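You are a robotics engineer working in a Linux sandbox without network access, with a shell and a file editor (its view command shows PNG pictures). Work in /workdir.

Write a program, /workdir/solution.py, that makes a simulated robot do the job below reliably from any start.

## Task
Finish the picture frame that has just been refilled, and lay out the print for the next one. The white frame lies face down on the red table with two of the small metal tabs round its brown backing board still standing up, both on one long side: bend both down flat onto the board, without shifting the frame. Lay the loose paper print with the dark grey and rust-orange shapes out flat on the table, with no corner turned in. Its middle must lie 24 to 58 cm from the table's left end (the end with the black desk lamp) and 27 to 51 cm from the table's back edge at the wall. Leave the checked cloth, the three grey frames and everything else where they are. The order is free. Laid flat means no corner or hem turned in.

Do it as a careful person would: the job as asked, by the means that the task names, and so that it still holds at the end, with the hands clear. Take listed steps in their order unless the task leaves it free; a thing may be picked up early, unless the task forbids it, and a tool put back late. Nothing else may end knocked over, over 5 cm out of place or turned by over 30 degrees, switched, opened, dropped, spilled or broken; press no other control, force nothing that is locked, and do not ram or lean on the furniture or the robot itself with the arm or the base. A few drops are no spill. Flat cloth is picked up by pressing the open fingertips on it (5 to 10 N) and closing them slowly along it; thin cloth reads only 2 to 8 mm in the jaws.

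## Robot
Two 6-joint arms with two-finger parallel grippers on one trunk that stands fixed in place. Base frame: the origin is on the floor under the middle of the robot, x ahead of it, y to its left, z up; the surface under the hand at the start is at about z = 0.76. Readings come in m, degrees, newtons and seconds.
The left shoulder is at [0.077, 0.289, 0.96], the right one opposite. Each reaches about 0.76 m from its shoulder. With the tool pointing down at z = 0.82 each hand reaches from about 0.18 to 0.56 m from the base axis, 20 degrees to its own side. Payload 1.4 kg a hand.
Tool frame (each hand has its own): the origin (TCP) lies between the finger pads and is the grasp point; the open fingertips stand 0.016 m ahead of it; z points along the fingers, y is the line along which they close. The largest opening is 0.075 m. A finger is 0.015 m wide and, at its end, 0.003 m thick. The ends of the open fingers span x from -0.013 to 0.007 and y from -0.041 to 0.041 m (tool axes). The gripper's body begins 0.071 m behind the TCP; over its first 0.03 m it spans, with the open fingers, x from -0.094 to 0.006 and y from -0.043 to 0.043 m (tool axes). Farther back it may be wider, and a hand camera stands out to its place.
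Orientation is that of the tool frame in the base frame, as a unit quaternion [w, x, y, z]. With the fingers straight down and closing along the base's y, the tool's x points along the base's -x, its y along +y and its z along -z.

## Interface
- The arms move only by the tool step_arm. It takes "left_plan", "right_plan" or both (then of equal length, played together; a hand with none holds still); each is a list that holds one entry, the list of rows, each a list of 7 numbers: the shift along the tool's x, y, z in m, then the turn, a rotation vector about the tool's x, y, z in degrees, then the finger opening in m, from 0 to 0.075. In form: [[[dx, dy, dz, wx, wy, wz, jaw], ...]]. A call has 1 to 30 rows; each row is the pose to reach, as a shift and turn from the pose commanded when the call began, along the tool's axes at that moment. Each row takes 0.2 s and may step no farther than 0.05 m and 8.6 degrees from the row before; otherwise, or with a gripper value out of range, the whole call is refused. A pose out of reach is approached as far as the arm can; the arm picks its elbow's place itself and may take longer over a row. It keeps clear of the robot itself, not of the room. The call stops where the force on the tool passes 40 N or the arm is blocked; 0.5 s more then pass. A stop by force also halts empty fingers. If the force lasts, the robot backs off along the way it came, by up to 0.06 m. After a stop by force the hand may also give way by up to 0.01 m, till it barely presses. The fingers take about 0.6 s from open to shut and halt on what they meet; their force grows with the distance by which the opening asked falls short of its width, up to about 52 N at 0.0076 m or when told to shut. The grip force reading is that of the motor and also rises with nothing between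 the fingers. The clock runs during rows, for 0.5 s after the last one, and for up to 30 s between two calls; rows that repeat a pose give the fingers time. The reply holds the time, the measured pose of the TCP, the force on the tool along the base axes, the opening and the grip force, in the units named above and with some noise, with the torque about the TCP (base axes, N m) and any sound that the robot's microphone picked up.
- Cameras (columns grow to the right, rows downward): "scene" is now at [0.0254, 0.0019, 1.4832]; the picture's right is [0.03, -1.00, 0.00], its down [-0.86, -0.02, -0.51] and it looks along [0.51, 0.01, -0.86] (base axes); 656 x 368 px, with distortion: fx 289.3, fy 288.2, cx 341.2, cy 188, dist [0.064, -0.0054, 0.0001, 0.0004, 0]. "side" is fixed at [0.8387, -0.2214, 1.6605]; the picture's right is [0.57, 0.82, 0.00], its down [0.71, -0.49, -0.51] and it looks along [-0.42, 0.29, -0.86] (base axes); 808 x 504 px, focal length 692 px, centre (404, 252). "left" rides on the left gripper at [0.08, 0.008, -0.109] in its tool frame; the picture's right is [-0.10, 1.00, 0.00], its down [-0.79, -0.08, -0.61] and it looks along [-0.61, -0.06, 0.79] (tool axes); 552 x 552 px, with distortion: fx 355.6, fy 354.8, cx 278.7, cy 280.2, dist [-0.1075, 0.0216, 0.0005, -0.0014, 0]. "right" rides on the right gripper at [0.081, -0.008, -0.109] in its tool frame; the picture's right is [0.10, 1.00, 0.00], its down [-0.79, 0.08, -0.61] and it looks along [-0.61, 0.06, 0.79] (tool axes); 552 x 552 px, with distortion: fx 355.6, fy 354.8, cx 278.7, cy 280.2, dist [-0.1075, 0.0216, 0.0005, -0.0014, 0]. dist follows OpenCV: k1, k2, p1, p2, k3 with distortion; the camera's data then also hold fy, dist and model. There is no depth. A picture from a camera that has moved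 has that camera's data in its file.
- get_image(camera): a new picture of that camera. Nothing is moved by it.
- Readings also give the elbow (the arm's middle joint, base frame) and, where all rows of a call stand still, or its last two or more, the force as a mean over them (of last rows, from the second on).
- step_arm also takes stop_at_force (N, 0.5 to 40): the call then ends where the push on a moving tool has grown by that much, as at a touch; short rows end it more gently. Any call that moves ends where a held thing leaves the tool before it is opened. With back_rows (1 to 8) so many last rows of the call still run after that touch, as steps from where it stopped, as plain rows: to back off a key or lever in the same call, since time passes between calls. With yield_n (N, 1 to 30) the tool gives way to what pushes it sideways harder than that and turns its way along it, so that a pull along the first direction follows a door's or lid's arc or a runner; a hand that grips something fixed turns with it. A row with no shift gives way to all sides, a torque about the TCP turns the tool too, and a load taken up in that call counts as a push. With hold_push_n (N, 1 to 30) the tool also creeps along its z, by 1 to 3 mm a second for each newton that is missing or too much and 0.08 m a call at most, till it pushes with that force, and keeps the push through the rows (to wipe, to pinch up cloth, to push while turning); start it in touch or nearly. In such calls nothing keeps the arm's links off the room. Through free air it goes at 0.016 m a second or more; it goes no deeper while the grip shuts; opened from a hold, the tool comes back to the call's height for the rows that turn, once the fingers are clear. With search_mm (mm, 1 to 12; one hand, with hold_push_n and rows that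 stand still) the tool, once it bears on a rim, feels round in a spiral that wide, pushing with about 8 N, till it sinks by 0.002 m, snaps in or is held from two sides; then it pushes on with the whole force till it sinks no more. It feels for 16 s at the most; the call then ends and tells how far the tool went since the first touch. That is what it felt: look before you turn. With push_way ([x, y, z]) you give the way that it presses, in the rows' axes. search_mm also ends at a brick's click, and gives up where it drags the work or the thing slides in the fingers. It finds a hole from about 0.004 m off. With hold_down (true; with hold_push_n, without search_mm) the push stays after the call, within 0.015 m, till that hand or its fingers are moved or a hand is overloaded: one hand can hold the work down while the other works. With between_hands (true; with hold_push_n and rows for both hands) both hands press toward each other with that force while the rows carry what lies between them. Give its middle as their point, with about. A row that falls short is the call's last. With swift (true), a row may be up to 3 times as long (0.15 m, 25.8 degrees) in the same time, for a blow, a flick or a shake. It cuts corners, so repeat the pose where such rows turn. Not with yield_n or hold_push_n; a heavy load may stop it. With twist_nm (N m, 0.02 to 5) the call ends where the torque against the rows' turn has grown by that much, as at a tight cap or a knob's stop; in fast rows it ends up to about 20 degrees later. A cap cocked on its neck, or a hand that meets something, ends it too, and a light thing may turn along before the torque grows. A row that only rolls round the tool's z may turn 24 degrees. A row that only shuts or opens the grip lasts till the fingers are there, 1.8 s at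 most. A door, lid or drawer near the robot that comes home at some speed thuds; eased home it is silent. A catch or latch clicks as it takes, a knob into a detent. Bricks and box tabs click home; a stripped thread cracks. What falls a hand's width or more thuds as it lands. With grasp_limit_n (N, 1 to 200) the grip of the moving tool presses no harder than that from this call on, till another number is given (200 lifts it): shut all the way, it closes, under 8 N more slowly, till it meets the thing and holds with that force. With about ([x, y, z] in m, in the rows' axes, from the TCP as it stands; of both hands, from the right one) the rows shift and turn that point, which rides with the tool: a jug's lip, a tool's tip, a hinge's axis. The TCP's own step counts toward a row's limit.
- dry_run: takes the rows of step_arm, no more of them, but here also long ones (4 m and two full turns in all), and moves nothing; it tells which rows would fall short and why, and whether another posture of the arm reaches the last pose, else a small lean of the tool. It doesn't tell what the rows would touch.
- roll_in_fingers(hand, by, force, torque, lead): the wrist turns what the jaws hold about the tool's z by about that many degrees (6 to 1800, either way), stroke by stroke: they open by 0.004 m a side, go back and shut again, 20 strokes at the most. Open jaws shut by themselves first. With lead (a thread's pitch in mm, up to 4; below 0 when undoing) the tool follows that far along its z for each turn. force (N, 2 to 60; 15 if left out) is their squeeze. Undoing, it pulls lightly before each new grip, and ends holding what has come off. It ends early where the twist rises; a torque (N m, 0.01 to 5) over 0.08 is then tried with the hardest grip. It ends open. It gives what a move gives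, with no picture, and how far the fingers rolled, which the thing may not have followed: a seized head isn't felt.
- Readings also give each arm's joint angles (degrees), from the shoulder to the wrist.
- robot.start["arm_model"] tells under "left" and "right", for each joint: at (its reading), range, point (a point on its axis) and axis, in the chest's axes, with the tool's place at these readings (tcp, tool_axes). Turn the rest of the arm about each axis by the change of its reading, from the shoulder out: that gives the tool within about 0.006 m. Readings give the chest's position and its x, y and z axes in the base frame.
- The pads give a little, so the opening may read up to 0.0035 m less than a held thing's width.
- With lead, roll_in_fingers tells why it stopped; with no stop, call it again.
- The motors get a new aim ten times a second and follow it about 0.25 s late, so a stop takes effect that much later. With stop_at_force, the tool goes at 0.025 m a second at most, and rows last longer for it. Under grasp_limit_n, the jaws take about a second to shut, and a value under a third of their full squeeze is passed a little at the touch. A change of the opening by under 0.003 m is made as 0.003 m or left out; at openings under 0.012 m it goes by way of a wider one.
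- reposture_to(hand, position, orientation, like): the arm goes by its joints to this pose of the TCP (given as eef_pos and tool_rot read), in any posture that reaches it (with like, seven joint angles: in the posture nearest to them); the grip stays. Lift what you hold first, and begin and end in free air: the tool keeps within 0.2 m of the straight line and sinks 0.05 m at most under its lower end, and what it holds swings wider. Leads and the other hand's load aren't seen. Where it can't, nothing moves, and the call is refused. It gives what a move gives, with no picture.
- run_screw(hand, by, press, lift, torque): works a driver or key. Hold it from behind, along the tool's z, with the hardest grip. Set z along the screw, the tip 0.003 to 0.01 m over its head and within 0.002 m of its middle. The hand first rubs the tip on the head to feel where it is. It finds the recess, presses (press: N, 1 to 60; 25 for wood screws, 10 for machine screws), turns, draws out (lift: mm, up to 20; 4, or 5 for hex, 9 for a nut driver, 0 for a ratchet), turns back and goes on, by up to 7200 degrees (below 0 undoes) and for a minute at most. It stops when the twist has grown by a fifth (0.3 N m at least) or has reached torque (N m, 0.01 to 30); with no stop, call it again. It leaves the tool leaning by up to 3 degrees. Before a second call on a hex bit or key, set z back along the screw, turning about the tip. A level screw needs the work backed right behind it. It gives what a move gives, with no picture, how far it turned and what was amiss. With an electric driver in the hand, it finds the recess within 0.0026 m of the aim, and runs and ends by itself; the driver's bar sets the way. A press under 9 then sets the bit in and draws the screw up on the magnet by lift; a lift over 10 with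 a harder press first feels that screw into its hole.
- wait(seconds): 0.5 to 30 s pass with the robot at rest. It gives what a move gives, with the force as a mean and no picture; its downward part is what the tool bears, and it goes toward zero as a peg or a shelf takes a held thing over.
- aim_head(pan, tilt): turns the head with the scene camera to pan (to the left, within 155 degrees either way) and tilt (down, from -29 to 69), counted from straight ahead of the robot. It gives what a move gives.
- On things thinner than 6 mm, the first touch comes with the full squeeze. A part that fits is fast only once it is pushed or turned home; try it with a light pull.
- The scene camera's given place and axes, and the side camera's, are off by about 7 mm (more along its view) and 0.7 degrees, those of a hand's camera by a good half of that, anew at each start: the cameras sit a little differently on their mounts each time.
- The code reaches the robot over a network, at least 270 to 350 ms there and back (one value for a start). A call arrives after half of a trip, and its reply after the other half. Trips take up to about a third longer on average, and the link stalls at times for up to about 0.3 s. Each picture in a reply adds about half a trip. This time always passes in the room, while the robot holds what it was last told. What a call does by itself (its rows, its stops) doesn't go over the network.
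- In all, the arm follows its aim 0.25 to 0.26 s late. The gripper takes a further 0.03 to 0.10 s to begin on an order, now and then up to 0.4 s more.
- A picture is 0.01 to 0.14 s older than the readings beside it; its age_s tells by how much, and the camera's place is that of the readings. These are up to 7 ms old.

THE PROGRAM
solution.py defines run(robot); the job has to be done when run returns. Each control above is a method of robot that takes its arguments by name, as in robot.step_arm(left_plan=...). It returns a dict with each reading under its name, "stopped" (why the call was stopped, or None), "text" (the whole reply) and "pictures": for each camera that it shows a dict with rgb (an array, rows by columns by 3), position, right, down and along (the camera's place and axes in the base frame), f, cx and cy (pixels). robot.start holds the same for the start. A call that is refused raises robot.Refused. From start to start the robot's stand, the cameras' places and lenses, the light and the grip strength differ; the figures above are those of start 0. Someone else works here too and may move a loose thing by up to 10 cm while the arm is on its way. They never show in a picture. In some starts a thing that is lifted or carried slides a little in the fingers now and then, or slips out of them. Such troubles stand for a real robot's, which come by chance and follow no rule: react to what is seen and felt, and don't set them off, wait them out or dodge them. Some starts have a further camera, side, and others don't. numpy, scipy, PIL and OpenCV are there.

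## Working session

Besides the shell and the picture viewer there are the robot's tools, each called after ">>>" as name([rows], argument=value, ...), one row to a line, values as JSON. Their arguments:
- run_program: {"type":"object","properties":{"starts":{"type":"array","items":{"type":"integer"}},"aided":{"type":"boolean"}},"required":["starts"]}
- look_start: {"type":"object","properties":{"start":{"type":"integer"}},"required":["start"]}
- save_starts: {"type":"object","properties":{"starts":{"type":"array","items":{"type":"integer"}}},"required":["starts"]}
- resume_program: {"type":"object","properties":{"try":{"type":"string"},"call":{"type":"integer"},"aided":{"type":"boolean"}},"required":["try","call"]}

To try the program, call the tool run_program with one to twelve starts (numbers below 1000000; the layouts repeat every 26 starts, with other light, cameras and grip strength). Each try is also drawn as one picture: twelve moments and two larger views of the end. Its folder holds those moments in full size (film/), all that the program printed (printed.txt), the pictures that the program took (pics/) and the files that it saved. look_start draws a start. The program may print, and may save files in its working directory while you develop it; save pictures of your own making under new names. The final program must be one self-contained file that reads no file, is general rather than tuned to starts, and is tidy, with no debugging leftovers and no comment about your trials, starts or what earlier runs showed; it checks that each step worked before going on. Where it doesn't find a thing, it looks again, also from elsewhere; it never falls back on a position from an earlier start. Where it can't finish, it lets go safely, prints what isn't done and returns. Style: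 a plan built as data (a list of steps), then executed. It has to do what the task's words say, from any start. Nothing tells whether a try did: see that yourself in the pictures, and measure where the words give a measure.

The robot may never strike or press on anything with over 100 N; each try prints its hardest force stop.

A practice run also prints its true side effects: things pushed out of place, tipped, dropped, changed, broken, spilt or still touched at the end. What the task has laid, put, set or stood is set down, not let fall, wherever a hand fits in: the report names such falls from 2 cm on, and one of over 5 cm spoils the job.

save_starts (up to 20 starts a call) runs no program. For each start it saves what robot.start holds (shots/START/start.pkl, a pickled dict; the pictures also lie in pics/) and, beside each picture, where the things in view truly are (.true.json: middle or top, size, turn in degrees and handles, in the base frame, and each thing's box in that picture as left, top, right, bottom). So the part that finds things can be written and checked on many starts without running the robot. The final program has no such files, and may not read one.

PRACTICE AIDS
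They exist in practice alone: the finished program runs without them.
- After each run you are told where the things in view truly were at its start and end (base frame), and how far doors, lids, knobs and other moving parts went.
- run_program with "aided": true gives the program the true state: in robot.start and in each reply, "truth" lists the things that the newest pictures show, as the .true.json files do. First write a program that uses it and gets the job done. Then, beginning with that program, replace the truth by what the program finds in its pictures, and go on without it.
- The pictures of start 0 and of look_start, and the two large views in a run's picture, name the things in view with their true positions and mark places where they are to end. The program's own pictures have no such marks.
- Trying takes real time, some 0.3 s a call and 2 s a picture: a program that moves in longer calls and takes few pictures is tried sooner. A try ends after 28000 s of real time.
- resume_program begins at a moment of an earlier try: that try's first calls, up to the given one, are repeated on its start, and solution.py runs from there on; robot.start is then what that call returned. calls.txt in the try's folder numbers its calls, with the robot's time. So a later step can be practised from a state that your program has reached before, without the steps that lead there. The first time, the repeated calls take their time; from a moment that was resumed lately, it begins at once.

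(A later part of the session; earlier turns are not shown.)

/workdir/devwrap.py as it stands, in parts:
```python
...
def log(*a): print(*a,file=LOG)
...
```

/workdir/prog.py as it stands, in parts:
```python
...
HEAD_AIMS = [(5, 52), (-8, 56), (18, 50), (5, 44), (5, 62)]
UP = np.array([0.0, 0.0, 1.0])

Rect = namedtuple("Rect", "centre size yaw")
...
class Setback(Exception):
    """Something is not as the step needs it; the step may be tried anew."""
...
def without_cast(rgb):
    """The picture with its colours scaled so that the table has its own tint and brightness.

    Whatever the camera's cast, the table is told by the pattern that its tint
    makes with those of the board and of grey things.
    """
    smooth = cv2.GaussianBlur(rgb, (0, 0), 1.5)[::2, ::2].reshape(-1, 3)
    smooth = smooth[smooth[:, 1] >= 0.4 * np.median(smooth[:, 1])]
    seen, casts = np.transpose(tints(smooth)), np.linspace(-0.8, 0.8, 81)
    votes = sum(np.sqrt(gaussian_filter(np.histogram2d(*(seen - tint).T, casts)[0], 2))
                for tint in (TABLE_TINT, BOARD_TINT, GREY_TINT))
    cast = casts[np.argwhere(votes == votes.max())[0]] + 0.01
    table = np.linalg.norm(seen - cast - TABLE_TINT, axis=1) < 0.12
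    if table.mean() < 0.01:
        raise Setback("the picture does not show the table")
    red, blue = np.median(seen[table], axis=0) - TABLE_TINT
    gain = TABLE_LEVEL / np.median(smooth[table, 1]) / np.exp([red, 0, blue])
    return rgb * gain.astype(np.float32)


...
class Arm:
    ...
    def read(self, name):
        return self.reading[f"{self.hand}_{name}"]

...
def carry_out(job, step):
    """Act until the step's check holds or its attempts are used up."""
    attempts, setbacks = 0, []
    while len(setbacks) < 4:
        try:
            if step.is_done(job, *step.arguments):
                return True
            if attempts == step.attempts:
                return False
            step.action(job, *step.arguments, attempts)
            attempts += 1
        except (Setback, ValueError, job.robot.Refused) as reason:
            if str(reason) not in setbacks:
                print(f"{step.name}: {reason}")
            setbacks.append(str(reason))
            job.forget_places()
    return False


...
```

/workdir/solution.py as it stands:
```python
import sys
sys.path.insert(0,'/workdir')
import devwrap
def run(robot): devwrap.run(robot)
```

>>> run_program(starts=[1101,1079,1075,1058,1178,1090,1133,1121,1177,1131])

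```text
start 1101: the program ran to its end; ended at 178 s after 127 calls; force stops 0; side effects: none; picture: runs/047_start1101/film.png
truly, at the start (base frame, m): rust abstract print middle [0.711, 0.019, 0.761], its own corners [[0.567, 0.131, 0.761], [0.557, -0.079, 0.761], [0.854, -0.092, 0.761], [0.864, 0.118, 0.761]], 100% lying open; near left table part top [0.615, 0.32, 0.76], turned -90.0 degrees; white frame upper left tab middle [0.525, -0.234, 0.779], turned to 90.0 degrees (shut 0.0, open 92.0); white frame bottom tab middle [0.306, -0.34, 0.772], turned to -0.0 degrees (shut 0.0, open 92.0); white frame backing board middle [0.45, -0.34, 0.77], turned -90.0 degrees; white frame pane middle [0.45, -0.34, 0.768], turned -90.0 degrees; white picture frame middle [0.45, -0.34, 0.768], turned -90.0 degrees; white frame lower right tab middle [0.375, -0.44, 0.772], turned to -0.0 degrees (shut 0.0, open 92.0); right table drawer middle [0.447, -0.183, 0.671], slid to 0.0 (shut 0.0, open 0.34); checked cloth middle [0.599, -0.132, 0.766], its own corners [[0.664, -0.178, 0.765], [0.681, -0.206, 0.763], [0.686, -0.2, 0.761], [0.602, -0.121, 0.77]], 26% lying open; white frame upper right tab middle [0.525, -0.44, 0.772], turned to -0.0 degrees (shut 0.0, open 92.0); left table drawer middle [0.447, 0.39, 0.671], slid to 0.0 (shut 0.0, open 0.34)
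truly, at the end (base frame, m): rust abstract print middle [0.642, 0.275, 0.76], its own corners [[0.496, 0.384, 0.76], [0.491, 0.175, 0.76], [0.787, 0.166, 0.76], [0.793, 0.376, 0.761]], 100% lying open; near left table part top [0.615, 0.32, 0.76], turned -90.0 degrees; white frame upper left tab middle [0.523, -0.239, 0.772], turned to -0.0 degrees (shut 0.0, open 92.0); white frame lower left tab middle [0.373, -0.24, 0.772], turned to -0.0 degrees (shut 0.0, open 92.0); white frame bottom tab middle [0.305, -0.341, 0.772], turned to -0.0 degrees (shut 0.0, open 92.0); white frame lower right tab middle [0.375, -0.441, 0.772], turned to -0.0 degrees (shut 0.0, open 92.0); white frame backing board middle [0.449, -0.339, 0.77], turned -90.0 degrees; white picture frame middle [0.449, -0.34, 0.768], turned -90.0 degrees; left table drawer middle [0.447, 0.39, 0.671], slid to 0.0 (shut 0.0, open 0.34); spray bottle middle [0.53, 0.65, 0.895], turned -80.0 degrees; dry-wipe marker middle [0.576, 0.546, 0.769], turned -108.0 degrees
truly, parts that move: white frame upper left tab turns from 0 (shut) to 92 (open) degrees: 90 at the start, -0 to 90.1 on the way, -0 at the end; white frame bottom tab turns from 0 (shut) to 92 (open) degrees: -0 at the start, -0 to -0 on the way, -0 at the end; white frame lower right tab turns from 0 (shut) to 92 (open) degrees: -0 at the start, -0 to -0 on the way, -0 at the end; right table drawer slides from 0 (shut) to 340 (open) mm: 0 at the start, 0 to 0 on the way, 0 at the end; white frame upper right tab turns from 0 (shut) to 92 (open) degrees: -0 at the start, -0 to -0 on the way, -0 at the end; left table drawer slides from 0 (shut) to 340 (open) mm: 0 at the start, 0 to 0 on the way, 0 at the end; spray bottle trigger turns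 from 0 (shut) to 20 (open) degrees: -0 at the start, -0 to -0 on the way, -0 at the end; white frame lower left tab turns from 0 (shut) to 92 (open) degrees: 90 at the start, -0 to 90.3 on the way, -0 at the end
press the far tab flat: the fingertips cannot be brought to the tab
Done.

start 1079: the program ran to its end; ended at 137 s after 100 calls; force stops 0; side effects: none; picture: runs/047_start1079/film.png
truly, at the start (base frame, m): rust abstract print middle [0.611, -0.031, 0.761], its own corners [[0.467, 0.081, 0.761], [0.457, -0.129, 0.761], [0.754, -0.142, 0.761], [0.764, 0.068, 0.761]], 100% lying open; near left table part top [0.515, 0.27, 0.76], turned -90.0 degrees; white frame upper left tab middle [0.425, -0.284, 0.779], turned to 90.0 degrees (shut 0.0, open 92.0); white frame backing board middle [0.35, -0.39, 0.77], turned -90.0 degrees; white frame pane middle [0.35, -0.39, 0.768], turned -90.0 degrees; white picture frame middle [0.35, -0.39, 0.768], turned -90.0 degrees; white frame bottom tab middle [0.206, -0.39, 0.772], turned to -0.0 degrees (shut 0.0, open 92.0); white frame hanger ring middle [0.467, -0.39, 0.773], turned to -0.0 degrees (shut 0.0, open 165.0); white frame lower right tab middle [0.275, -0.49, 0.772], turned to -0.0 degrees (shut 0.0, open 92.0); white frame upper right tab middle [0.425, -0.49, 0.772], turned to -0.0 degrees (shut 0.0, open 92.0); checked cloth middle [0.499, -0.182, 0.766], its own corners [[0.564, -0.228, 0.765], [0.581, -0.256, 0.763], [0.586, -0.25, 0.761], [0.502, -0.171, 0.77]], 26% lying open
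truly, at the end (base frame, m): rust abstract print middle [0.536, 0.238, 0.76], its own corners [[0.382, 0.335, 0.76], [0.393, 0.126, 0.76], [0.69, 0.141, 0.76], [0.679, 0.35, 0.761]], 100% lying open; near left table part top [0.515, 0.27, 0.76], turned -90.0 degrees; white frame upper left tab middle [0.425, -0.289, 0.772], turned to -0.0 degrees (shut 0.0, open 92.0); white frame lower left tab middle [0.275, -0.289, 0.772], turned to -0.0 degrees (shut 0.0, open 92.0); white frame lower right tab middle [0.275, -0.489, 0.772], turned to -0.0 degrees (shut 0.0, open 92.0); white frame bottom tab middle [0.206, -0.389, 0.772], turned to -0.0 degrees (shut 0.0, open 92.0); white frame backing board middle [0.35, -0.389, 0.77], turned -90.0 degrees; white frame pane middle [0.35, -0.389, 0.768], turned -90.0 degrees; white picture frame middle [0.35, -0.389, 0.768], turned -90.0 degrees; white frame upper right tab middle [0.425, -0.49, 0.772], turned to -0.0 degrees (shut 0.0, open 92.0); spray bottle middle [0.43, 0.6, 0.895], turned -80.0 degrees; dry-wipe marker middle [0.476, 0.496, 0.769], turned -108.0 degrees; marker cap middle [0.525, 0.48, 0.769], turned -108.0 degrees; tumbler middle [0.58, 0.51, 0.806], turned -90.0 degrees; checked cloth middle [0.499, -0.182, 0.766], its own corners [[0.564, -0.228, 0.765], [0.581, -0.256, 0.763], [0.586, -0.25, 0.761], [0.502, -0.171, 0.77]], 26% lying open
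truly, parts that move: white frame upper left tab turns from 0 (shut) to 92 (open) degrees: 90 at the start, 0 to 90 on the way, -0 at the end; white frame bottom tab turns from 0 (shut) to 92 (open) degrees: -0 at the start, -0 to -0 on the way, -0 at the end; white frame hanger ring turns from 0 (shut) to 165 (open) degrees: -0 at the start, -0 to -0 on the way, -0 at the end; white frame lower right tab turns from 0 (shut) to 92 (open) degrees: -0 at the start, -0 to -0 on the way, -0 at the end; white frame upper right tab turns from 0 (shut) to 92 (open) degrees: -0 at the start, -0 to -0 on the way, -0 at the end; white frame lower left tab turns from 0 (shut) to 92 (open) degrees: 90 at the start, -0 to 90 on the way, -0 at the end; white frame top tab turns from 0 (shut) to 92 (open) degrees: -0 at the start, -0 to -0 on the way, -0 at the end; spray bottle trigger turns from 0 (shut) to 20 (open) degrees: -0 at the start, -0 to -0 on the way, -0 at the end
Done.

start 1075: the program ran to its end; ended at 152 s after 109 calls; force stops 0; side effects: none; picture: runs/047_start1075/film.png
truly, at the start (base frame, m): rust abstract print middle [0.711, 0.019, 0.761], its own corners [[0.567, 0.131, 0.761], [0.557, -0.079, 0.761], [0.854, -0.092, 0.761], [0.864, 0.118, 0.761]], 100% lying open; near left table part top [0.615, 0.32, 0.76], turned -90.0 degrees; white frame lower left tab middle [0.375, -0.234, 0.779], turned to 90.0 degrees (shut 0.0, open 92.0); white frame bottom tab middle [0.306, -0.34, 0.772], turned to -0.0 degrees (shut 0.0, open 92.0); white frame backing board middle [0.45, -0.34, 0.77], turned -90.0 degrees; white frame pane middle [0.45, -0.34, 0.768], turned -90.0 degrees; white picture frame middle [0.45, -0.34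, 0.768], turned -90.0 degrees; right table drawer middle [0.447, -0.183, 0.671], slid to 0.0 (shut 0.0, open 0.34); white frame lower right tab middle [0.375, -0.44, 0.772], turned to -0.0 degrees (shut 0.0, open 92.0); checked cloth middle [0.599, -0.132, 0.766], its own corners [[0.664, -0.178, 0.765], [0.681, -0.206, 0.763], [0.686, -0.2, 0.761], [0.602, -0.121, 0.77]], 26% lying open; white frame upper right tab middle [0.525, -0.44, 0.772], turned to -0.0 degrees (shut 0.0, open 92.0)
truly, at the end (base frame, m): rust abstract print middle [0.631, 0.272, 0.76], its own corners [[0.482, 0.377, 0.76], [0.483, 0.167, 0.76], [0.78, 0.168, 0.76], [0.779, 0.377, 0.761]], 100% lying open; near left table part top [0.615, 0.32, 0.76], turned -90.0 degrees; white frame lower left tab middle [0.376, -0.239, 0.772], turned to -0.0 degrees (shut 0.0, open 92.0); white frame bottom tab middle [0.306, -0.34, 0.772], turned to -0.0 degrees (shut 0.0, open 92.0); white frame lower right tab middle [0.376, -0.44, 0.772], turned to -0.0 degrees (shut 0.0, open 92.0); white frame backing board middle [0.45, -0.341, 0.77], turned -90.0 degrees; white frame pane middle [0.451, -0.339, 0.768], turned -90.0 degrees; white picture frame middle [0.451, -0.34, 0.768], turned -90.0 degrees; left table drawer middle [0.447, 0.39, 0.671], slid to 0.0 (shut 0.0, open 0.34); spray bottle middle [0.53, 0.65, 0.895], turned -80.0 degrees; dry-wipe marker middle [0.576, 0.546, 0.769], turned -108.0 degrees
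truly, parts that move: white frame lower left tab turns from 0 (shut) to 92 (open) degrees: 90 at the start, -0 to 90 on the way, -0 at the end; white frame bottom tab turns from 0 (shut) to 92 (open) degrees: -0 at the start, -0 to -0 on the way, -0 at the end; right table drawer slides from 0 (shut) to 340 (open) mm: 0 at the start, 0 to 0 on the way, 0 at the end; white frame lower right tab turns from 0 (shut) to 92 (open) degrees: -0 at the start, -0 to -0 on the way, -0 at the end; white frame upper right tab turns from 0 (shut) to 92 (open) degrees: -0 at the start, -0 to -0 on the way, -0 at the end; left table drawer slides from 0 (shut) to 340 (open) mm: 0 at the start, 0 to 0 on the way, 0 at the end; spray bottle trigger turns from 0 (shut) to 20 (open) degrees: -0 at the start, -0 to -0 on the way, -0 at the end; white frame hanger ring turns from 0 (shut) to 165 (open) degrees: -0 at the start, -0 to -0 on the way, -0 at the end
Done.

start 1058: the program ran to its end; ended at 147 s after 110 calls; force stops 0; side effects: none; picture: runs/047_start1058/film.png
truly, at the start (base frame, m): rust abstract print middle [0.661, -0.031, 0.761], its own corners [[0.517, 0.081, 0.761], [0.507, -0.129, 0.761], [0.804, -0.142, 0.761], [0.814, 0.068, 0.761]], 100% lying open; near left table part top [0.565, 0.27, 0.76], turned -90.0 degrees; white frame upper left tab middle [0.475, -0.284, 0.779], turned to 90.0 degrees (shut 0.0, open 92.0); white frame bottom tab middle [0.256, -0.39, 0.772], turned to -0.0 degrees (shut 0.0, open 92.0); white frame backing board middle [0.4, -0.39, 0.77], turned -90.0 degrees; white frame pane middle [0.4, -0.39, 0.768], turned -90.0 degrees; white picture frame middle [0.4, -0.39, 0.768], turned -90.0 degrees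; white frame lower right tab middle [0.325, -0.49, 0.772], turned to -0.0 degrees (shut 0.0, open 92.0); right table drawer middle [0.397, -0.233, 0.671], slid to 0.0 (shut 0.0, open 0.34); checked cloth middle [0.549, -0.182, 0.766], its own corners [[0.614, -0.228, 0.765], [0.631, -0.256, 0.763], [0.636, -0.25, 0.761], [0.552, -0.171, 0.77]], 26% lying open; white frame upper right tab middle [0.475, -0.49, 0.772], turned to -0.0 degrees (shut 0.0, open 92.0); left table drawer middle [0.397, 0.34, 0.671], slid to 0.0 (shut 0.0, open 0.34)
truly, at the end (base frame, m): rust abstract print middle [0.584, 0.224, 0.76], its own corners [[0.439, 0.334, 0.76], [0.431, 0.125, 0.76], [0.728, 0.114, 0.76], [0.736, 0.324, 0.761]], 100% lying open; near left table part top [0.565, 0.27, 0.76], turned -90.0 degrees; white frame upper left tab middle [0.476, -0.289, 0.772], turned to -0.0 degrees (shut 0.0, open 92.0); white frame lower left tab middle [0.326, -0.29, 0.772], turned to -0.0 degrees (shut 0.0, open 92.0); white frame bottom tab middle [0.257, -0.391, 0.772], turned to -0.0 degrees (shut 0.0, open 92.0); white frame lower right tab middle [0.327, -0.491, 0.772], turned to -0.0 degrees (shut 0.0, open 92.0); white frame backing board middle [0.402, -0.39, 0.77], turned -90.0 degrees; white frame pane middle [0.402, -0.39, 0.768], turned -90.0 degrees; white picture frame middle [0.402, -0.39, 0.768], turned -90.0 degrees; white frame upper right tab middle [0.477, -0.49, 0.772], turned to -0.0 degrees (shut 0.0, open 92.0); spray bottle middle [0.48, 0.6, 0.895], turned -80.0 degrees; left table drawer middle [0.397, 0.34, 0.671], slid to 0.0 (shut 0.0, open 0.34); dry-wipe marker middle [0.526, 0.496, 0.769], turned -108.0 degrees; right table drawer middle [0.397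, -0.233, 0.671], slid to 0.0 (shut 0.0, open 0.34); marker cap middle [0.575, 0.48, 0.769], turned -108.0 degrees
truly, parts that move: white frame upper left tab turns from 0 (shut) to 92 (open) degrees: 90 at the start, -0 to 90 on the way, -0 at the end; white frame bottom tab turns from 0 (shut) to 92 (open) degrees: -0 at the start, -0 to -0 on the way, -0 at the end; white frame lower right tab turns from 0 (shut) to 92 (open) degrees: -0 at the start, -0 to -0 on the way, -0 at the end; right table drawer slides from 0 (shut) to 340 (open) mm: 0 at the start, 0 to 0 on the way, 0 at the end; white frame upper right tab turns from 0 (shut) to 92 (open) degrees: -0 at the start, -0 to -0 on the way, -0 at the end; left table drawer slides from 0 (shut) to 340 (open) mm: 0 at the start, 0 to 0 on the way, 0 at the end; spray bottle trigger turns from 0 (shut) to 20 (open) degrees: -0 at the start, -0 to -0 on the way, -0 at the end; white frame lower left tab turns from 0 (shut) to 92 (open) degrees: 90 at the start, -0 to 90 on the way, -0 at the end
Done.

start 1178: the program ran to its end; ended at 136 s after 99 calls; force stops 0; side effects: none; picture: runs/047_start1178/film.png
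truly, at the start (base frame, m): rust abstract print middle [0.661, -0.03, 0.761], its own corners [[0.517, 0.081, 0.761], [0.507, -0.129, 0.761], [0.804, -0.142, 0.761], [0.814, 0.068, 0.761]], 100% lying open; near left table part top [0.565, 0.27, 0.76], turned -90.0 degrees; white frame lower left tab middle [0.325, -0.284, 0.779], turned to 90.0 degrees (shut 0.0, open 92.0); white frame bottom tab middle [0.256, -0.39, 0.772], turned to -0.0 degrees (shut 0.0, open 92.0); white frame backing board middle [0.4, -0.39, 0.77], turned -90.0 degrees; white frame pane middle [0.4, -0.39, 0.768], turned -90.0 degrees; white picture frame middle [0.4, -0.39, 0.768], turned -90.0 degrees; white frame lower right tab middle [0.325, -0.49, 0.772], turned to -0.0 degrees (shut 0.0, open 92.0); white frame hanger ring middle [0.517, -0.39, 0.773], turned to -0.0 degrees (shut 0.0, open 165.0); checked cloth middle [0.549, -0.182, 0.766], its own corners [[0.614, -0.228, 0.765], [0.631, -0.256, 0.763], [0.637, -0.25, 0.761], [0.552, -0.171, 0.77]], 26% lying open; right table drawer middle [0.397, -0.233, 0.671], slid to 0.0 (shut 0.0, open 0.34); white frame upper right tab middle [0.475, -0.49, 0.772], turned to -0.0 degrees (shut 0.0, open 92.0); white frame top tab middle [0.544, -0.435, 0.772], turned to -0.0 degrees (shut 0.0, open 92.0)
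truly, at the end (base frame, m): rust abstract print middle [0.589, 0.234, 0.76], its own corners [[0.447, 0.347, 0.76], [0.434, 0.138, 0.76], [0.731, 0.12, 0.76], [0.743, 0.33, 0.761]], 100% lying open; near left table part top [0.565, 0.27, 0.76], turned -90.0 degrees; white frame upper left tab middle [0.475, -0.291, 0.772], turned to -0.0 degrees (shut 0.0, open 92.0); white frame lower left tab middle [0.325, -0.29, 0.772], turned to -0.0 degrees (shut 0.0, open 92.0); white frame bottom tab middle [0.255, -0.39, 0.772], turned to -0.0 degrees (shut 0.0, open 92.0); white frame lower right tab middle [0.324, -0.491, 0.772], turned to -0.0 degrees (shut 0.0, open 92.0); white frame backing board middle [0.399, -0.39, 0.77], turned -90.0 degrees; white frame pane middle [0.399, -0.39, 0.768], turned -90.0 degrees; white picture frame middle [0.399, -0.391, 0.768], turned -90.0 degrees; spray bottle middle [0.48, 0.6, 0.895], turned -80.0 degrees; white frame hanger ring middle [0.516, -0.39, 0.773], turned to -0.0 degrees (shut 0.0, open 165.0); dry-wipe marker middle [0.526, 0.496, 0.769], turned -108.0 degrees; marker cap middle [0.575, 0.48, 0.769], turned -108.0 degrees; right table drawer middle [0.397, -0.233, 0.671], slid to 0.0 (shut 0.0, open 0.34)
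truly, parts that move: white frame lower left tab turns from 0 (shut) to 92 (open) degrees: 90 at the start, -0 to 90 on the way, -0 at the end; white frame bottom tab turns from 0 (shut) to 92 (open) degrees: -0 at the start, -0 to -0 on the way, -0 at the end; white frame lower right tab turns from 0 (shut) to 92 (open) degrees: -0 at the start, -0 to -0 on the way, -0 at the end; white frame hanger ring turns from 0 (shut) to 165 (open) degrees: -0 at the start, -0 to -0 on the way, -0 at the end; right table drawer slides from 0 (shut) to 340 (open) mm: 0 at the start, 0 to 0 on the way, 0 at the end; white frame upper right tab turns from 0 (shut) to 92 (open) degrees: -0 at the start, -0 to -0 on the way, -0 at the end; white frame top tab turns from 0 (shut) to 92 (open) degrees: -0 at the start, -0 to -0 on the way, -0 at the end; spray bottle trigger turns from 0 (shut) to 20 (open) degrees: -0 at the start, -0 to -0 on the way, -0 at the end
Done.

start 1090: the program ran to its end; ended at 137 s after 96 calls; force stops 0; side effects: none; picture: runs/047_start1090/film.png
truly, at the start (base frame, m): rust abstract print middle [0.661, -0.031, 0.761], its own corners [[0.517, 0.081, 0.761], [0.507, -0.129, 0.761], [0.804, -0.142, 0.761], [0.814, 0.068, 0.761]], 100% lying open; near left table part top [0.565, 0.27, 0.76], turned -90.0 degrees; white frame upper left tab middle [0.475, -0.284, 0.779], turned to 90.0 degrees (shut 0.0, open 92.0); white frame backing board middle [0.4, -0.39, 0.77], turned -90.0 degrees; white frame pane middle [0.4, -0.39, 0.768], turned -90.0 degrees; white picture frame middle [0.4, -0.39, 0.768], turned -90.0 degrees; white frame bottom tab middle [0.256, -0.39, 0.772], turned to -0.0 degrees (shut 0.0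, open 92.0); white frame lower right tab middle [0.325, -0.49, 0.772], turned to -0.0 degrees (shut 0.0, open 92.0); checked cloth middle [0.549, -0.182, 0.766], its own corners [[0.614, -0.228, 0.765], [0.631, -0.256, 0.763], [0.636, -0.25, 0.761], [0.552, -0.171, 0.77]], 26% lying open; right table drawer middle [0.397, -0.233, 0.671], slid to 0.0 (shut 0.0, open 0.34); white frame upper right tab middle [0.475, -0.49, 0.772], turned to -0.0 degrees (shut 0.0, open 92.0); white frame top tab middle [0.544, -0.435, 0.772], turned to -0.0 degrees (shut 0.0, open 92.0); left table drawer middle [0.397, 0.34, 0.671], slid to 0.0 (shut 0.0, open 0.34)
truly, at the end (base frame, m): rust abstract print middle [0.583, 0.225, 0.76], its own corners [[0.442, 0.34, 0.76], [0.427, 0.13, 0.76], [0.723, 0.109, 0.76], [0.738, 0.319, 0.761]], 100% lying open; near left table part top [0.565, 0.27, 0.76], turned -90.0 degrees; white frame upper left tab middle [0.476, -0.289, 0.772], turned to -0.0 degrees (shut 0.0, open 92.0); white frame lower left tab middle [0.326, -0.29, 0.772], turned to -0.0 degrees (shut 0.0, open 92.0); white frame bottom tab middle [0.257, -0.39, 0.772], turned to -0.0 degrees (shut 0.0, open 92.0); white frame lower right tab middle [0.327, -0.49, 0.772], turned to -0.0 degrees (shut 0.0, open 92.0); white frame backing board middle [0.401, -0.389, 0.77], turned -90.0 degrees; white frame pane middle [0.401, -0.389, 0.768], turned -90.0 degrees; white picture frame middle [0.401, -0.39, 0.768], turned -90.0 degrees; white frame upper right tab middle [0.477, -0.49, 0.772], turned to -0.0 degrees (shut 0.0, open 92.0); spray bottle middle [0.48, 0.6, 0.895], turned -80.0 degrees; left table drawer middle [0.397, 0.34, 0.671], slid to 0.0 (shut 0.0, open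 0.34); dry-wipe marker middle [0.526, 0.496, 0.769], turned -108.0 degrees; marker cap middle [0.575, 0.48, 0.769], turned -108.0 degrees; right table drawer middle [0.397, -0.233, 0.671], slid to 0.0 (shut 0.0, open 0.34)
truly, parts that move: white frame upper left tab turns from 0 (shut) to 92 (open) degrees: 90 at the start, -0 to 90 on the way, -0 at the end; white frame bottom tab turns from 0 (shut) to 92 (open) degrees: -0 at the start, -0 to -0 on the way, -0 at the end; white frame lower right tab turns from 0 (shut) to 92 (open) degrees: -0 at the start, -0 to -0 on the way, -0 at the end; right table drawer slides from 0 (shut) to 340 (open) mm: 0 at the start, 0 to 0 on the way, 0 at the end; white frame upper right tab turns from 0 (shut) to 92 (open) degrees: -0 at the start, -0 to -0 on the way, -0 at the end; white frame top tab turns from 0 (shut) to 92 (open) degrees: -0 at the start, -0 to -0 on the way, -0 at the end; left table drawer slides from 0 (shut) to 340 (open) mm: 0 at the start, 0 to 0 on the way, 0 at the end; spray bottle trigger turns from 0 (shut) to 20 (open) degrees: -0 at the start, -0 to -0 on the way, -0 at the end
Done.

start 1133: the program ran to its end; ended at 159 s after 114 calls; force stops 0; side effects: none; picture: runs/047_start1133/film.png
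truly, at the start (base frame, m): rust abstract print middle [0.611, -0.031, 0.761], its own corners [[0.467, 0.081, 0.761], [0.457, -0.129, 0.761], [0.754, -0.142, 0.761], [0.764, 0.068, 0.761]], 100% lying open; near left table part top [0.515, 0.27, 0.76], turned -90.0 degrees; white frame backing board middle [0.35, -0.39, 0.77], turned -90.0 degrees; white frame pane middle [0.35, -0.39, 0.768], turned -90.0 degrees; white picture frame middle [0.35, -0.39, 0.768], turned -90.0 degrees; white frame bottom tab middle [0.206, -0.39, 0.772], turned to -0.0 degrees (shut 0.0, open 92.0); white frame lower right tab middle [0.275, -0.49, 0.772], turned to -0.0 degrees (shut 0.0, open 92.0); checked cloth middle [0.499, -0.182, 0.766], its own corners [[0.564, -0.228, 0.765], [0.581, -0.256, 0.763], [0.586, -0.25, 0.761], [0.502, -0.171, 0.77]], 26% lying open; white frame upper right tab middle [0.425, -0.49, 0.772], turned to -0.0 degrees (shut 0.0, open 92.0)
truly, at the end (base frame, m): rust abstract print middle [0.537, 0.2, 0.76], its own corners [[0.386, 0.302, 0.76], [0.391, 0.092, 0.76], [0.688, 0.099, 0.76], [0.683, 0.309, 0.761]], 100% lying open; near left table part top [0.515, 0.27, 0.76], turned -90.0 degrees; white frame upper left tab middle [0.426, -0.29, 0.772], turned to -0.0 degrees (shut 0.0, open 92.0); white frame lower left tab middle [0.276, -0.29, 0.772], turned to -0.0 degrees (shut 0.0, open 92.0); white frame lower right tab middle [0.276, -0.491, 0.772], turned to -0.0 degrees (shut 0.0, open 92.0); white frame bottom tab middle [0.207, -0.39, 0.772], turned to -0.0 degrees (shut 0.0, open 92.0); white frame backing board middle [0.351, -0.391, 0.77], turned -90.0 degrees; white frame pane middle [0.351, -0.39, 0.768], turned -90.0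 degrees; white picture frame middle [0.351, -0.39, 0.768], turned -90.0 degrees; white frame upper right tab middle [0.426, -0.49, 0.772], turned to -0.0 degrees (shut 0.0, open 92.0); spray bottle middle [0.43, 0.6, 0.895], turned -80.0 degrees; dry-wipe marker middle [0.476, 0.496, 0.769], turned -108.0 degrees; marker cap middle [0.525, 0.48, 0.769], turned -108.0 degrees; tumbler middle [0.58, 0.51, 0.806], turned -90.0 degrees; checked cloth middle [0.499, -0.182, 0.766], its own corners [[0.564, -0.228, 0.765], [0.581, -0.256, 0.763], [0.586, -0.25, 0.761], [0.502, -0.171, 0.77]], 26% lying open
truly, parts that move: white frame bottom tab turns from 0 (shut) to 92 (open) degrees: -0 at the start, -0 to -0 on the way, -0 at the end; white frame lower right tab turns from 0 (shut) to 92 (open) degrees: -0 at the start, -0 to -0 on the way, -0 at the end; white frame upper right tab turns from 0 (shut) to 92 (open) degrees: -0 at the start, -0 to -0 on the way, -0 at the end; spray bottle trigger turns from 0 (shut) to 20 (open) degrees: -0 at the start, -0 to -0 on the way, -0 at the end; white frame lower left tab turns from 0 (shut) to 92 (open) degrees: 90 at the start, -0 to 90 on the way, -0 at the end; white frame hanger ring turns from 0 (shut) to 165 (open) degrees: -0 at the start, -0 to -0 on the way, -0 at the end; white frame top tab turns from 0 (shut) to 92 (open) degrees: -0 at the start, -0 to -0 on the way, -0 at the end; white frame upper left tab turns from 0 (shut) to 92 (open) degrees: 90 at the start, -0 to 90 on the way, -0 at the end
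Done.

start 1121: the program ran to its end; ended at 129 s after 96 calls; force stops 0; side effects: none; picture: runs/047_start1121/film.png
truly, at the start (base frame, m): rust abstract print middle [0.711, 0.019, 0.761], its own corners [[0.567, 0.131, 0.761], [0.557, -0.079, 0.761], [0.854, -0.092, 0.761], [0.864, 0.118, 0.761]], 100% lying open; near left table part top [0.615, 0.32, 0.76], turned -90.0 degrees; white frame lower left tab middle [0.375, -0.234, 0.779], turned to 90.0 degrees (shut 0.0, open 92.0); white frame bottom tab middle [0.306, -0.34, 0.772], turned to -0.0 degrees (shut 0.0, open 92.0); white frame backing board middle [0.45, -0.34, 0.77], turned -90.0 degrees; white picture frame middle [0.45, -0.34, 0.768], turned -90.0 degrees; right table drawer middle [0.447, -0.183, 0.671], slid to 0.0 (shut 0.0, open 0.34); white frame lower right tab middle [0.375, -0.44, 0.772], turned to -0.0 degrees (shut 0.0, open 92.0); checked cloth middle [0.599, -0.132, 0.766], its own corners [[0.664, -0.178, 0.765], [0.681, -0.206, 0.763], [0.686, -0.2, 0.761], [0.602, -0.121, 0.77]], 26% lying open; white frame upper right tab middle [0.525, -0.44, 0.772], turned to -0.0 degrees (shut 0.0, open 92.0)
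truly, at the end (base frame, m): rust abstract print middle [0.625, 0.257, 0.76], its own corners [[0.491, 0.379, 0.76], [0.465, 0.171, 0.76], [0.76, 0.134, 0.76], [0.786, 0.342, 0.761]], 100% lying open; near left table part top [0.615, 0.32, 0.76], turned -90.0 degrees; white frame lower left tab middle [0.375, -0.24, 0.772], turned to -0.0 degrees (shut 0.0, open 92.0); white frame lower right tab middle [0.374, -0.44, 0.772], turned to -0.0 degrees (shut 0.0, open 92.0); white frame bottom tab middle [0.305, -0.339, 0.772], turned to -0.0 degrees (shut 0.0, open 92.0); white frame backing board middle [0.449, -0.34, 0.77], turned -90.0 degrees; white picture frame middle [0.45, -0.34, 0.768], turned -90.0 degrees; left table drawer middle [0.447, 0.39, 0.671], slid to 0.0 (shut 0.0, open 0.34); spray bottle middle [0.53, 0.65, 0.895], turned -80.0 degrees; dry-wipe marker middle [0.576, 0.546, 0.769], turned -108.0 degrees
truly, parts that move: white frame lower left tab turns from 0 (shut) to 92 (open) degrees: 90 at the start, -0 to 90 on the way, -0 at the end; white frame bottom tab turns from 0 (shut) to 92 (open) degrees: -0 at the start, -0 to -0 on the way, -0 at the end; right table drawer slides from 0 (shut) to 340 (open) mm: 0 at the start, 0 to 0 on the way, 0 at the end; white frame lower right tab turns from 0 (shut) to 92 (open) degrees: -0 at the start, -0 to -0 on the way, -0 at the end; white frame upper right tab turns from 0 (shut) to 92 (open) degrees: -0 at the start, -0 to -0 on the way, -0 at the end; left table drawer slides from 0 (shut) to 340 (open) mm: 0 at the start, 0 to 0 on the way, 0 at the end; spray bottle trigger turns from 0 (shut) to 20 (open) degrees: -0 at the start, -0 to -0 on the way, -0 at the end; white frame top tab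 turns from 0 (shut) to 92 (open) degrees: -0 at the start, -0 to -0 on the way, -0 at the end
Done.

start 1177: the program ran to its end; ended at 149 s after 109 calls; force stops 0; side effects: none; picture: runs/047_start1177/film.png
truly, at the start (base frame, m): rust abstract print middle [0.611, -0.031, 0.761], its own corners [[0.467, 0.081, 0.761], [0.457, -0.129, 0.761], [0.754, -0.142, 0.761], [0.764, 0.068, 0.761]], 100% lying open; near left table part top [0.515, 0.27, 0.76], turned -90.0 degrees; white frame upper left tab middle [0.425, -0.284, 0.779], turned to 90.0 degrees (shut 0.0, open 92.0); white frame lower left tab middle [0.275, -0.284, 0.779], turned to 90.0 degrees (shut 0.0, open 92.0); white frame backing board middle [0.35, -0.39, 0.77], turned -90.0 degrees; white picture frame middle [0.35, -0.39, 0.768], turned -90.0 degrees; white frame hanger ring middle [0.467, -0.39, 0.773], turned to -0.0 degrees (shut 0.0, open 165.0); white frame bottom tab middle [0.206, -0.39, 0.772], turned to -0.0 degrees (shut 0.0, open 92.0); checked cloth middle [0.499, -0.182, 0.766], its own corners [[0.564, -0.228, 0.765], [0.581, -0.256, 0.763], [0.586, -0.25, 0.761], [0.502, -0.171, 0.77]], 26% lying open; white frame top tab middle [0.494, -0.435, 0.772], turned to -0.0 degrees (shut 0.0, open 92.0); white frame upper right tab middle [0.425, -0.49, 0.772], turned to -0.0 degrees (shut 0.0, open 92.0)
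truly, at the end (base frame, m): rust abstract print middle [0.549, 0.248, 0.76], its own corners [[0.399, 0.352, 0.76], [0.401, 0.142, 0.76], [0.698, 0.145, 0.76], [0.696, 0.355, 0.761]], 100% lying open; near left table part top [0.515, 0.27, 0.76], turned -90.0 degrees; white frame upper left tab middle [0.425, -0.288, 0.772], turned to -0.0 degrees (shut 0.0, open 92.0); white frame lower left tab middle [0.275, -0.289, 0.772], turned to -0.0 degrees (shut 0.0, open 92.0); white frame lower right tab middle [0.276, -0.49, 0.772], turned to -0.0 degrees (shut 0.0, open 92.0); white frame bottom tab middle [0.206, -0.389, 0.772], turned to -0.0 degrees (shut 0.0, open 92.0); white frame backing board middle [0.351, -0.389, 0.77], turned -90.0 degrees; white frame pane middle [0.351, -0.389, 0.768], turned -90.0 degrees; white picture frame middle [0.351, -0.389, 0.768], turned -90.0 degrees; white frame upper right tab middle [0.426, -0.489, 0.772], turned to -0.0 degrees (shut 0.0, open 92.0); white frame hanger ring middle [0.468, -0.388, 0.773], turned to -0.0 degrees (shut 0.0, open 165.0); spray bottle middle [0.43, 0.6, 0.895], turned -80.0 degrees; dry-wipe marker middle [0.476, 0.496, 0.769], turned -108.0 degrees; marker cap middle [0.525, 0.48, 0.769], turned -108.0 degrees; tumbler middle [0.58, 0.51, 0.806], turned -90.0 degrees; checked cloth middle [0.499, -0.182, 0.766], its own corners [[0.564, -0.228, 0.765], [0.581, -0.256, 0.763], [0.586, -0.25, 0.761], [0.502, -0.171, 0.77]], 26% lying open
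truly, parts that move: white frame upper left tab turns from 0 (shut) to 92 (open) degrees: 90 at the start, -0 to 90.1 on the way, -0 at the end; white frame lower left tab turns from 0 (shut) to 92 (open) degrees: 90 at the start, -0 to 90.2 on the way, -0 at the end; white frame hanger ring turns from 0 (shut) to 165 (open) degrees: -0 at the start, -0 to -0 on the way, -0 at the end; white frame bottom tab turns from 0 (shut) to 92 (open) degrees: -0 at the start, -0 to -0 on the way, -0 at the end; white frame top tab turns from 0 (shut) to 92 (open) degrees: -0 at the start, -0 to -0 on the way, -0 at the end; white frame upper right tab turns from 0 (shut) to 92 (open) degrees: -0 at the start, -0 to -0 on the way, -0 at the end; spray bottle trigger turns from 0 (shut) to 20 (open) degrees: -0 at the start, -0 to -0 on the way, -0 at the end; white frame lower right tab turns from 0 (shut) to 92 (open) degrees: -0 at the start, -0 to -0 on the way, -0 at the end
Done.

start 1131: the program ran to its end; ended at 137 s after 98 calls; force stops 0; side effects: none; picture: runs/047_start1131/film.png
truly, at the start (base frame, m): rust abstract print middle [0.611, -0.031, 0.761], its own corners [[0.467, 0.081, 0.761], [0.457, -0.129, 0.761], [0.754, -0.142, 0.761], [0.764, 0.068, 0.761]], 100% lying open; near left table part top [0.515, 0.27, 0.76], turned -90.0 degrees; white frame upper left tab middle [0.425, -0.284, 0.779], turned to 90.0 degrees (shut 0.0, open 92.0); white frame backing board middle [0.35, -0.39, 0.77], turned -90.0 degrees; white frame pane middle [0.35, -0.39, 0.768], turned -90.0 degrees; white picture frame middle [0.35, -0.39, 0.768], turned -90.0 degrees; checked cloth middle [0.499, -0.182, 0.766], its own corners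 [[0.564, -0.228, 0.765], [0.581, -0.256, 0.763], [0.586, -0.25, 0.761], [0.502, -0.171, 0.77]], 26% lying open; white frame hanger ring middle [0.467, -0.39, 0.773], turned to -0.0 degrees (shut 0.0, open 165.0); white frame lower right tab middle [0.275, -0.49, 0.772], turned to -0.0 degrees (shut 0.0, open 92.0); white frame top tab middle [0.494, -0.435, 0.772], turned to -0.0 degrees (shut 0.0, open 92.0); white frame upper right tab middle [0.425, -0.49, 0.772], turned to -0.0 degrees (shut 0.0, open 92.0)
truly, at the end (base frame, m): rust abstract print middle [0.523, 0.232, 0.76], its own corners [[0.395, 0.361, 0.76], [0.358, 0.154, 0.76], [0.651, 0.103, 0.76], [0.687, 0.31, 0.761]], 100% lying open; near left table part top [0.515, 0.27, 0.76], turned -90.0 degrees; white frame upper left tab middle [0.425, -0.29, 0.772], turned to -0.0 degrees (shut 0.0, open 92.0); white frame lower left tab middle [0.275, -0.29, 0.772], turned to -0.0 degrees (shut 0.0, open 92.0); white frame lower right tab middle [0.275, -0.49, 0.772], turned to -0.0 degrees (shut 0.0, open 92.0); white frame bottom tab middle [0.206, -0.39, 0.772], turned to -0.0 degrees (shut 0.0, open 92.0); white frame backing board middle [0.35, -0.39, 0.77], turned -90.0 degrees; white frame pane middle [0.35, -0.39, 0.768], turned -90.0 degrees; white picture frame middle [0.35, -0.39, 0.768], turned -90.0 degrees; white frame upper right tab middle [0.425, -0.491, 0.772], turned to -0.0 degrees (shut 0.0, open 92.0); spray bottle middle [0.43, 0.6, 0.895], turned -80.0 degrees; dry-wipe marker middle [0.476, 0.496, 0.769], turned -108.0 degrees; marker cap middle [0.525, 0.48, 0.769], turned -108.0 degrees; tumbler middle [0.58, 0.51, 0.806], turned -90.0 degrees; checked cloth middle [0.499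, -0.182, 0.766], its own corners [[0.564, -0.228, 0.765], [0.581, -0.256, 0.763], [0.586, -0.25, 0.761], [0.502, -0.171, 0.77]], 26% lying open
truly, parts that move: white frame upper left tab turns from 0 (shut) to 92 (open) degrees: 90 at the start, -0 to 90 on the way, -0 at the end; white frame hanger ring turns from 0 (shut) to 165 (open) degrees: -0 at the start, -0 to -0 on the way, -0 at the end; white frame lower right tab turns from 0 (shut) to 92 (open) degrees: -0 at the start, -0 to -0 on the way, -0 at the end; white frame top tab turns from 0 (shut) to 92 (open) degrees: -0 at the start, -0 to -0 on the way, -0 at the end; white frame upper right tab turns from 0 (shut) to 92 (open) degrees: -0 at the start, -0 to -0 on the way, -0 at the end; spray bottle trigger turns from 0 (shut) to 20 (open) degrees: -0 at the start, -0 to -0 on the way, -0 at the end; white frame lower left tab turns from 0 (shut) to 92 (open) degrees: 90 at the start, -0 to 90 on the way, -0 at the end; white frame bottom tab turns from 0 (shut) to 92 (open) degrees: -0 at the start, -0 to -0 on the way, -0 at the end
Done.
```

```bash
cd /workdir; cp prog.py solution.py; ls runs | tail -1
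```

```text
047_start1178
```

```bash
cd /workdir; awk '/press_tab \(0, 0\)/{c++} c==1' runs/047_start1101/log.txt | grep -v "pkl" | cut -c1-140 | head -20; python - <<'E'
import glob,re,collections
# number of close looks per glide, by kind
C=collections.defaultdict(list)
for f in sorted(glob.glob('/workdir/runs/04[67]_*/log.txt')+glob.glob('/workdir/runs/03[56]_*/log.txt')):
    t=open(f).read()
    for m in re.finditer(r'\n(tip_tab|press_tab) \((\d), (\d)\)(.*?)(?=\nview_frame|\ntip_tab|\Z)',t,re.S):
        C[m[1],m[2]].append(m[4].count('tip=')-1)
for k,v in C.items(): print(k,sorted(collections.Counter(v).items()))
E
```

```text
press_tab (0, 0)
  [47] r t=61.1 n=5 p=(509.4 -241.7 848.6) F=[-8.2, -2.2, -1.7] gap=0.0 G=39.4    
       tip=(53.1 97.1 52.3) shift=(-9.6 14.9 -9.8) turn=[-1.5  4.7  1.8] te=(9.4 -2.7 -5.5)
  [49] r t=63.8 n=6 p=(530.0 -242.2 809.0) F=[-6.7, -0.2, 0.8] gap=0.0 G=38.9    
       tip=(69.6 98.5 12.3) shift=(-13.7 16.8 -10.2) turn=[-1.5  4.7  2. ] te=(9.4 -2.7 -5.5)
  [51] r t=66.8 n=8 p=(535.5 -242.4 805.5) F=[-7.5, -1.3, 0.2] gap=0.0 G=38.9    
       tip=(73.4 98.4 8.7) shift=(-15.4 17.0 -10.3) turn=[-1.4  4.7  2. ] te=(9.4 -2.7 -5.5)
  [53] r t=69.8 n=8 p=(538.8 -242.8 807.4) F=[-6.3, 0.3, -1.3] gap=0.0 G=38.6    
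       tip=(76.4 98.3 10.3) shift=(-15.7 17.2 -10.6) turn=[-1.4  4.7  2. ] te=(9.4 -2.7 -5.5)
  [55] r t=72.9 n=8 p=(536.3 -247.9 807.7) F=[-7.2, 0.4, 0.2] gap=0.0 G=38.3    
       tip=(74.1 93.2 11.4) shift=(-15.5 17.2 -9.8) turn=[-1.4  4.8  2. ] te=(9.4 -2.7 -5.5)
view_frame (np.float64(0.07475000000000008),)
  [57] r t=74.9 n=3 p=(537.7 -247.6 850.9) F=[-6.4, -1.1, -0.7] gap=0.0 G=38.9    
  [58] r t=78.0 n=11 p=(251.5 -451.5 995.9) F=[3.2, -1.8, 1.1] gap=0.0 G=38.6    
       find_board -> Rect(centre=array([ 0.4375, -0.3263]), size=array([0.2925, 0.205 ]), yaw=0.0)
  [61] r t=81.2 n=6 p=(368.3 -315.1 974.7) F=[-8.3, 0.1, -3.2] gap=0.0 G=38.9    
       tip=(-72.8 31.4 177.4) shift=(-3.7 20.1 -5.3) turn=[-0.3  4.5  1.6] te=(0.0 0.0 0.0)
  [63] r t=84.1 n=7 p=(382.6 -343.9 859.0) F=[-0.6, 1.8, 1.7] gap=0.0746 G=0.1    
  [65] r t=86.6 n=6 p=(505.9 -337.0 870.6) F=[-6.0, 0.0, -0.2] gap=0.0 G=34.2    
       tip=(52.3 5.2 76.5) shift=(-8.7 19.1 -7.5) turn=[-0.4  5.1  1.6] te=(9.5 -3.1 -5.8)
('tip_tab', '0') [(2, 16), (3, 8), (4, 3), (7, 1)]
('press_tab', '0') [(1, 4), (2, 21), (3, 6), (4, 2)]
('tip_tab', '1') [(1, 1), (2, 13), (3, 9), (4, 7)]
('press_tab', '1') [(1, 16), (2, 9), (3, 4), (4, 1)]
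```

```bash
cd /workdir; python - <<'E'
s=open('prog.py').read()
old='''        raise Setback("the picture does not show the table")
'''
assert old in s;s=s.replace(old,'        return rgb\n')
old='    while len(setbacks) < 4:\n'
assert old in s;s=s.replace(old,'    while len(setbacks) < MOST_SETBACKS:\n')
old='UP = np.array([0.0, 0.0, 1.0])\n'
assert old in s;s=s.replace(old,'MOST_SETBACKS = 6                       # after so many, a step is given up\n'+old)
open('prog.py','w').write(s)
E
cp prog.py prog_v12.py; cp prog.py solution.py; python -m pyflakes solution.py 2>&1 | head; awk 'length>100' solution.py | wc -l; grep -n -E "open\(|pickle|truth|/workdir|imwrite" solution.py; diff prog_v9.py solution.py
```

```text
python3.13: No module named pyflakes
0
13c13
< from scipy.ndimage import gaussian_filter1d, label, median_filter
---
> from scipy.ndimage import gaussian_filter, gaussian_filter1d, label, median_filter
20d19
< TABLE_TINT = (0.34, -0.13)              # logarithms of its red and its blue over its green
24a24,29
> # A tint is the logarithms of a colour's red and its blue over its green.
> TABLE_TINT = (0.34, -0.13)
> BOARD_TINT = (0.14, -0.44)
> GREY_TINT = (-0.05, 0.0)
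> TABLE_LEVEL = 75                        # the green to which the table is scaled in every picture
> 
46a52
> MOST_SETBACKS = 6                       # after so many, a step is given up
96c102
<     return (np.log((rgb[..., k] + 4) / (rgb[..., 1] + 4)) for k in (0, 2))
---
>     return [np.log((rgb[..., k] + 4) / (rgb[..., 1] + 4)) for k in (0, 2)]
100,104c106,118
<     """The picture with its colours scaled so that the table has its own tint."""
<     smooth = cv2.GaussianBlur(rgb, (0, 0), 1.5)
<     red, blue = tints(smooth)
<     table = (red + blue > 0.08) & (red - blue > 0.2) & (smooth[..., 1] > 35)
<     if table.mean() < 0.02:
---
>     """The picture with its colours scaled so that the table has its own tint and brightness.
> 
>     Whatever the camera's cast, the table is told by the pattern that its tint
>     makes with those of the board and of grey things.
>     """
>     smooth = cv2.GaussianBlur(rgb, (0, 0), 1.5)[::2, ::2].reshape(-1, 3)
>     smooth = smooth[smooth[:, 1] >= 0.4 * np.median(smooth[:, 1])]
>     seen, casts = np.transpose(tints(smooth)), np.linspace(-0.8, 0.8, 81)
>     votes = sum(np.sqrt(gaussian_filter(np.histogram2d(*(seen - tint).T, casts)[0], 2))
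>                 for tint in (TABLE_TINT, BOARD_TINT, GREY_TINT))
>     cast = casts[np.argwhere(votes == votes.max())[0]] + 0.01
>     table = np.linalg.norm(seen - cast - TABLE_TINT, axis=1) < 0.12
>     if table.mean() < 0.01:
106,107c120,122
<     casts = [np.median(red[table]) - TABLE_TINT[0], 0, np.median(blue[table]) - TABLE_TINT[1]]
<     return rgb / np.exp(casts, dtype=np.float32)
---
>     red, blue = np.median(seen[table], axis=0) - TABLE_TINT
>     gain = TABLE_LEVEL / np.median(smooth[table, 1]) / np.exp([red, 0, blue])
>     return rgb * gain.astype(np.float32)
581c596
<     def look(self, long_sides, spreads=(0.008, 1), search=False):
---
>     def look(self, long_sides, spreads=(0.008, 1), search=False, close=False):
584c599,600
<         The rim has to show along `long_sides` and along one short side.
---
>         The rim has to show along `long_sides` and along one short side.  A `close` look
>         goes on from the last one, and keeps that one's u if no short side is in sight.
589a606,607
>         if close:
>             shift = np.r_[self.fix[0][:2], shift[2]]
597c615,616
<         if not (seen >= {(0, side) for side in long_sides} and seen & {(-1, 0), (1, 0)}):
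---
>         short_sides = seen & {(-1, 0), (1, 0)}
>         if not (seen >= {(0, side) for side in long_sides} and (short_sides or close)):
598a618,619
>         if not short_sides:
>             more_shift[0] = 0
627c648
<                 self.look((side,))
---
>                 self.look((side,), close=True)
658,659c679,680
<         """Look from over the board at both long sides around `u`."""
<         self.go((u, 0.008, 0.08), jaw=0.0, rest=2)
---
>         """Look from over the board at both long sides around `u`, and at that end of the frame."""
>         self.go((u - 0.015, 0.008, 0.08), jaw=0.0, rest=2)
863,864c884,885
<     attempts = setbacks = 0
<     while setbacks < 4:
---
>     attempts, setbacks = 0, []
>     while len(setbacks) < MOST_SETBACKS:
873,874c894,896
<             print(f"{step.name}: {reason}")
<             setbacks += 1
---
>             if str(reason) not in setbacks:
>                 print(f"{step.name}: {reason}")
>             setbacks.append(str(reason))
```

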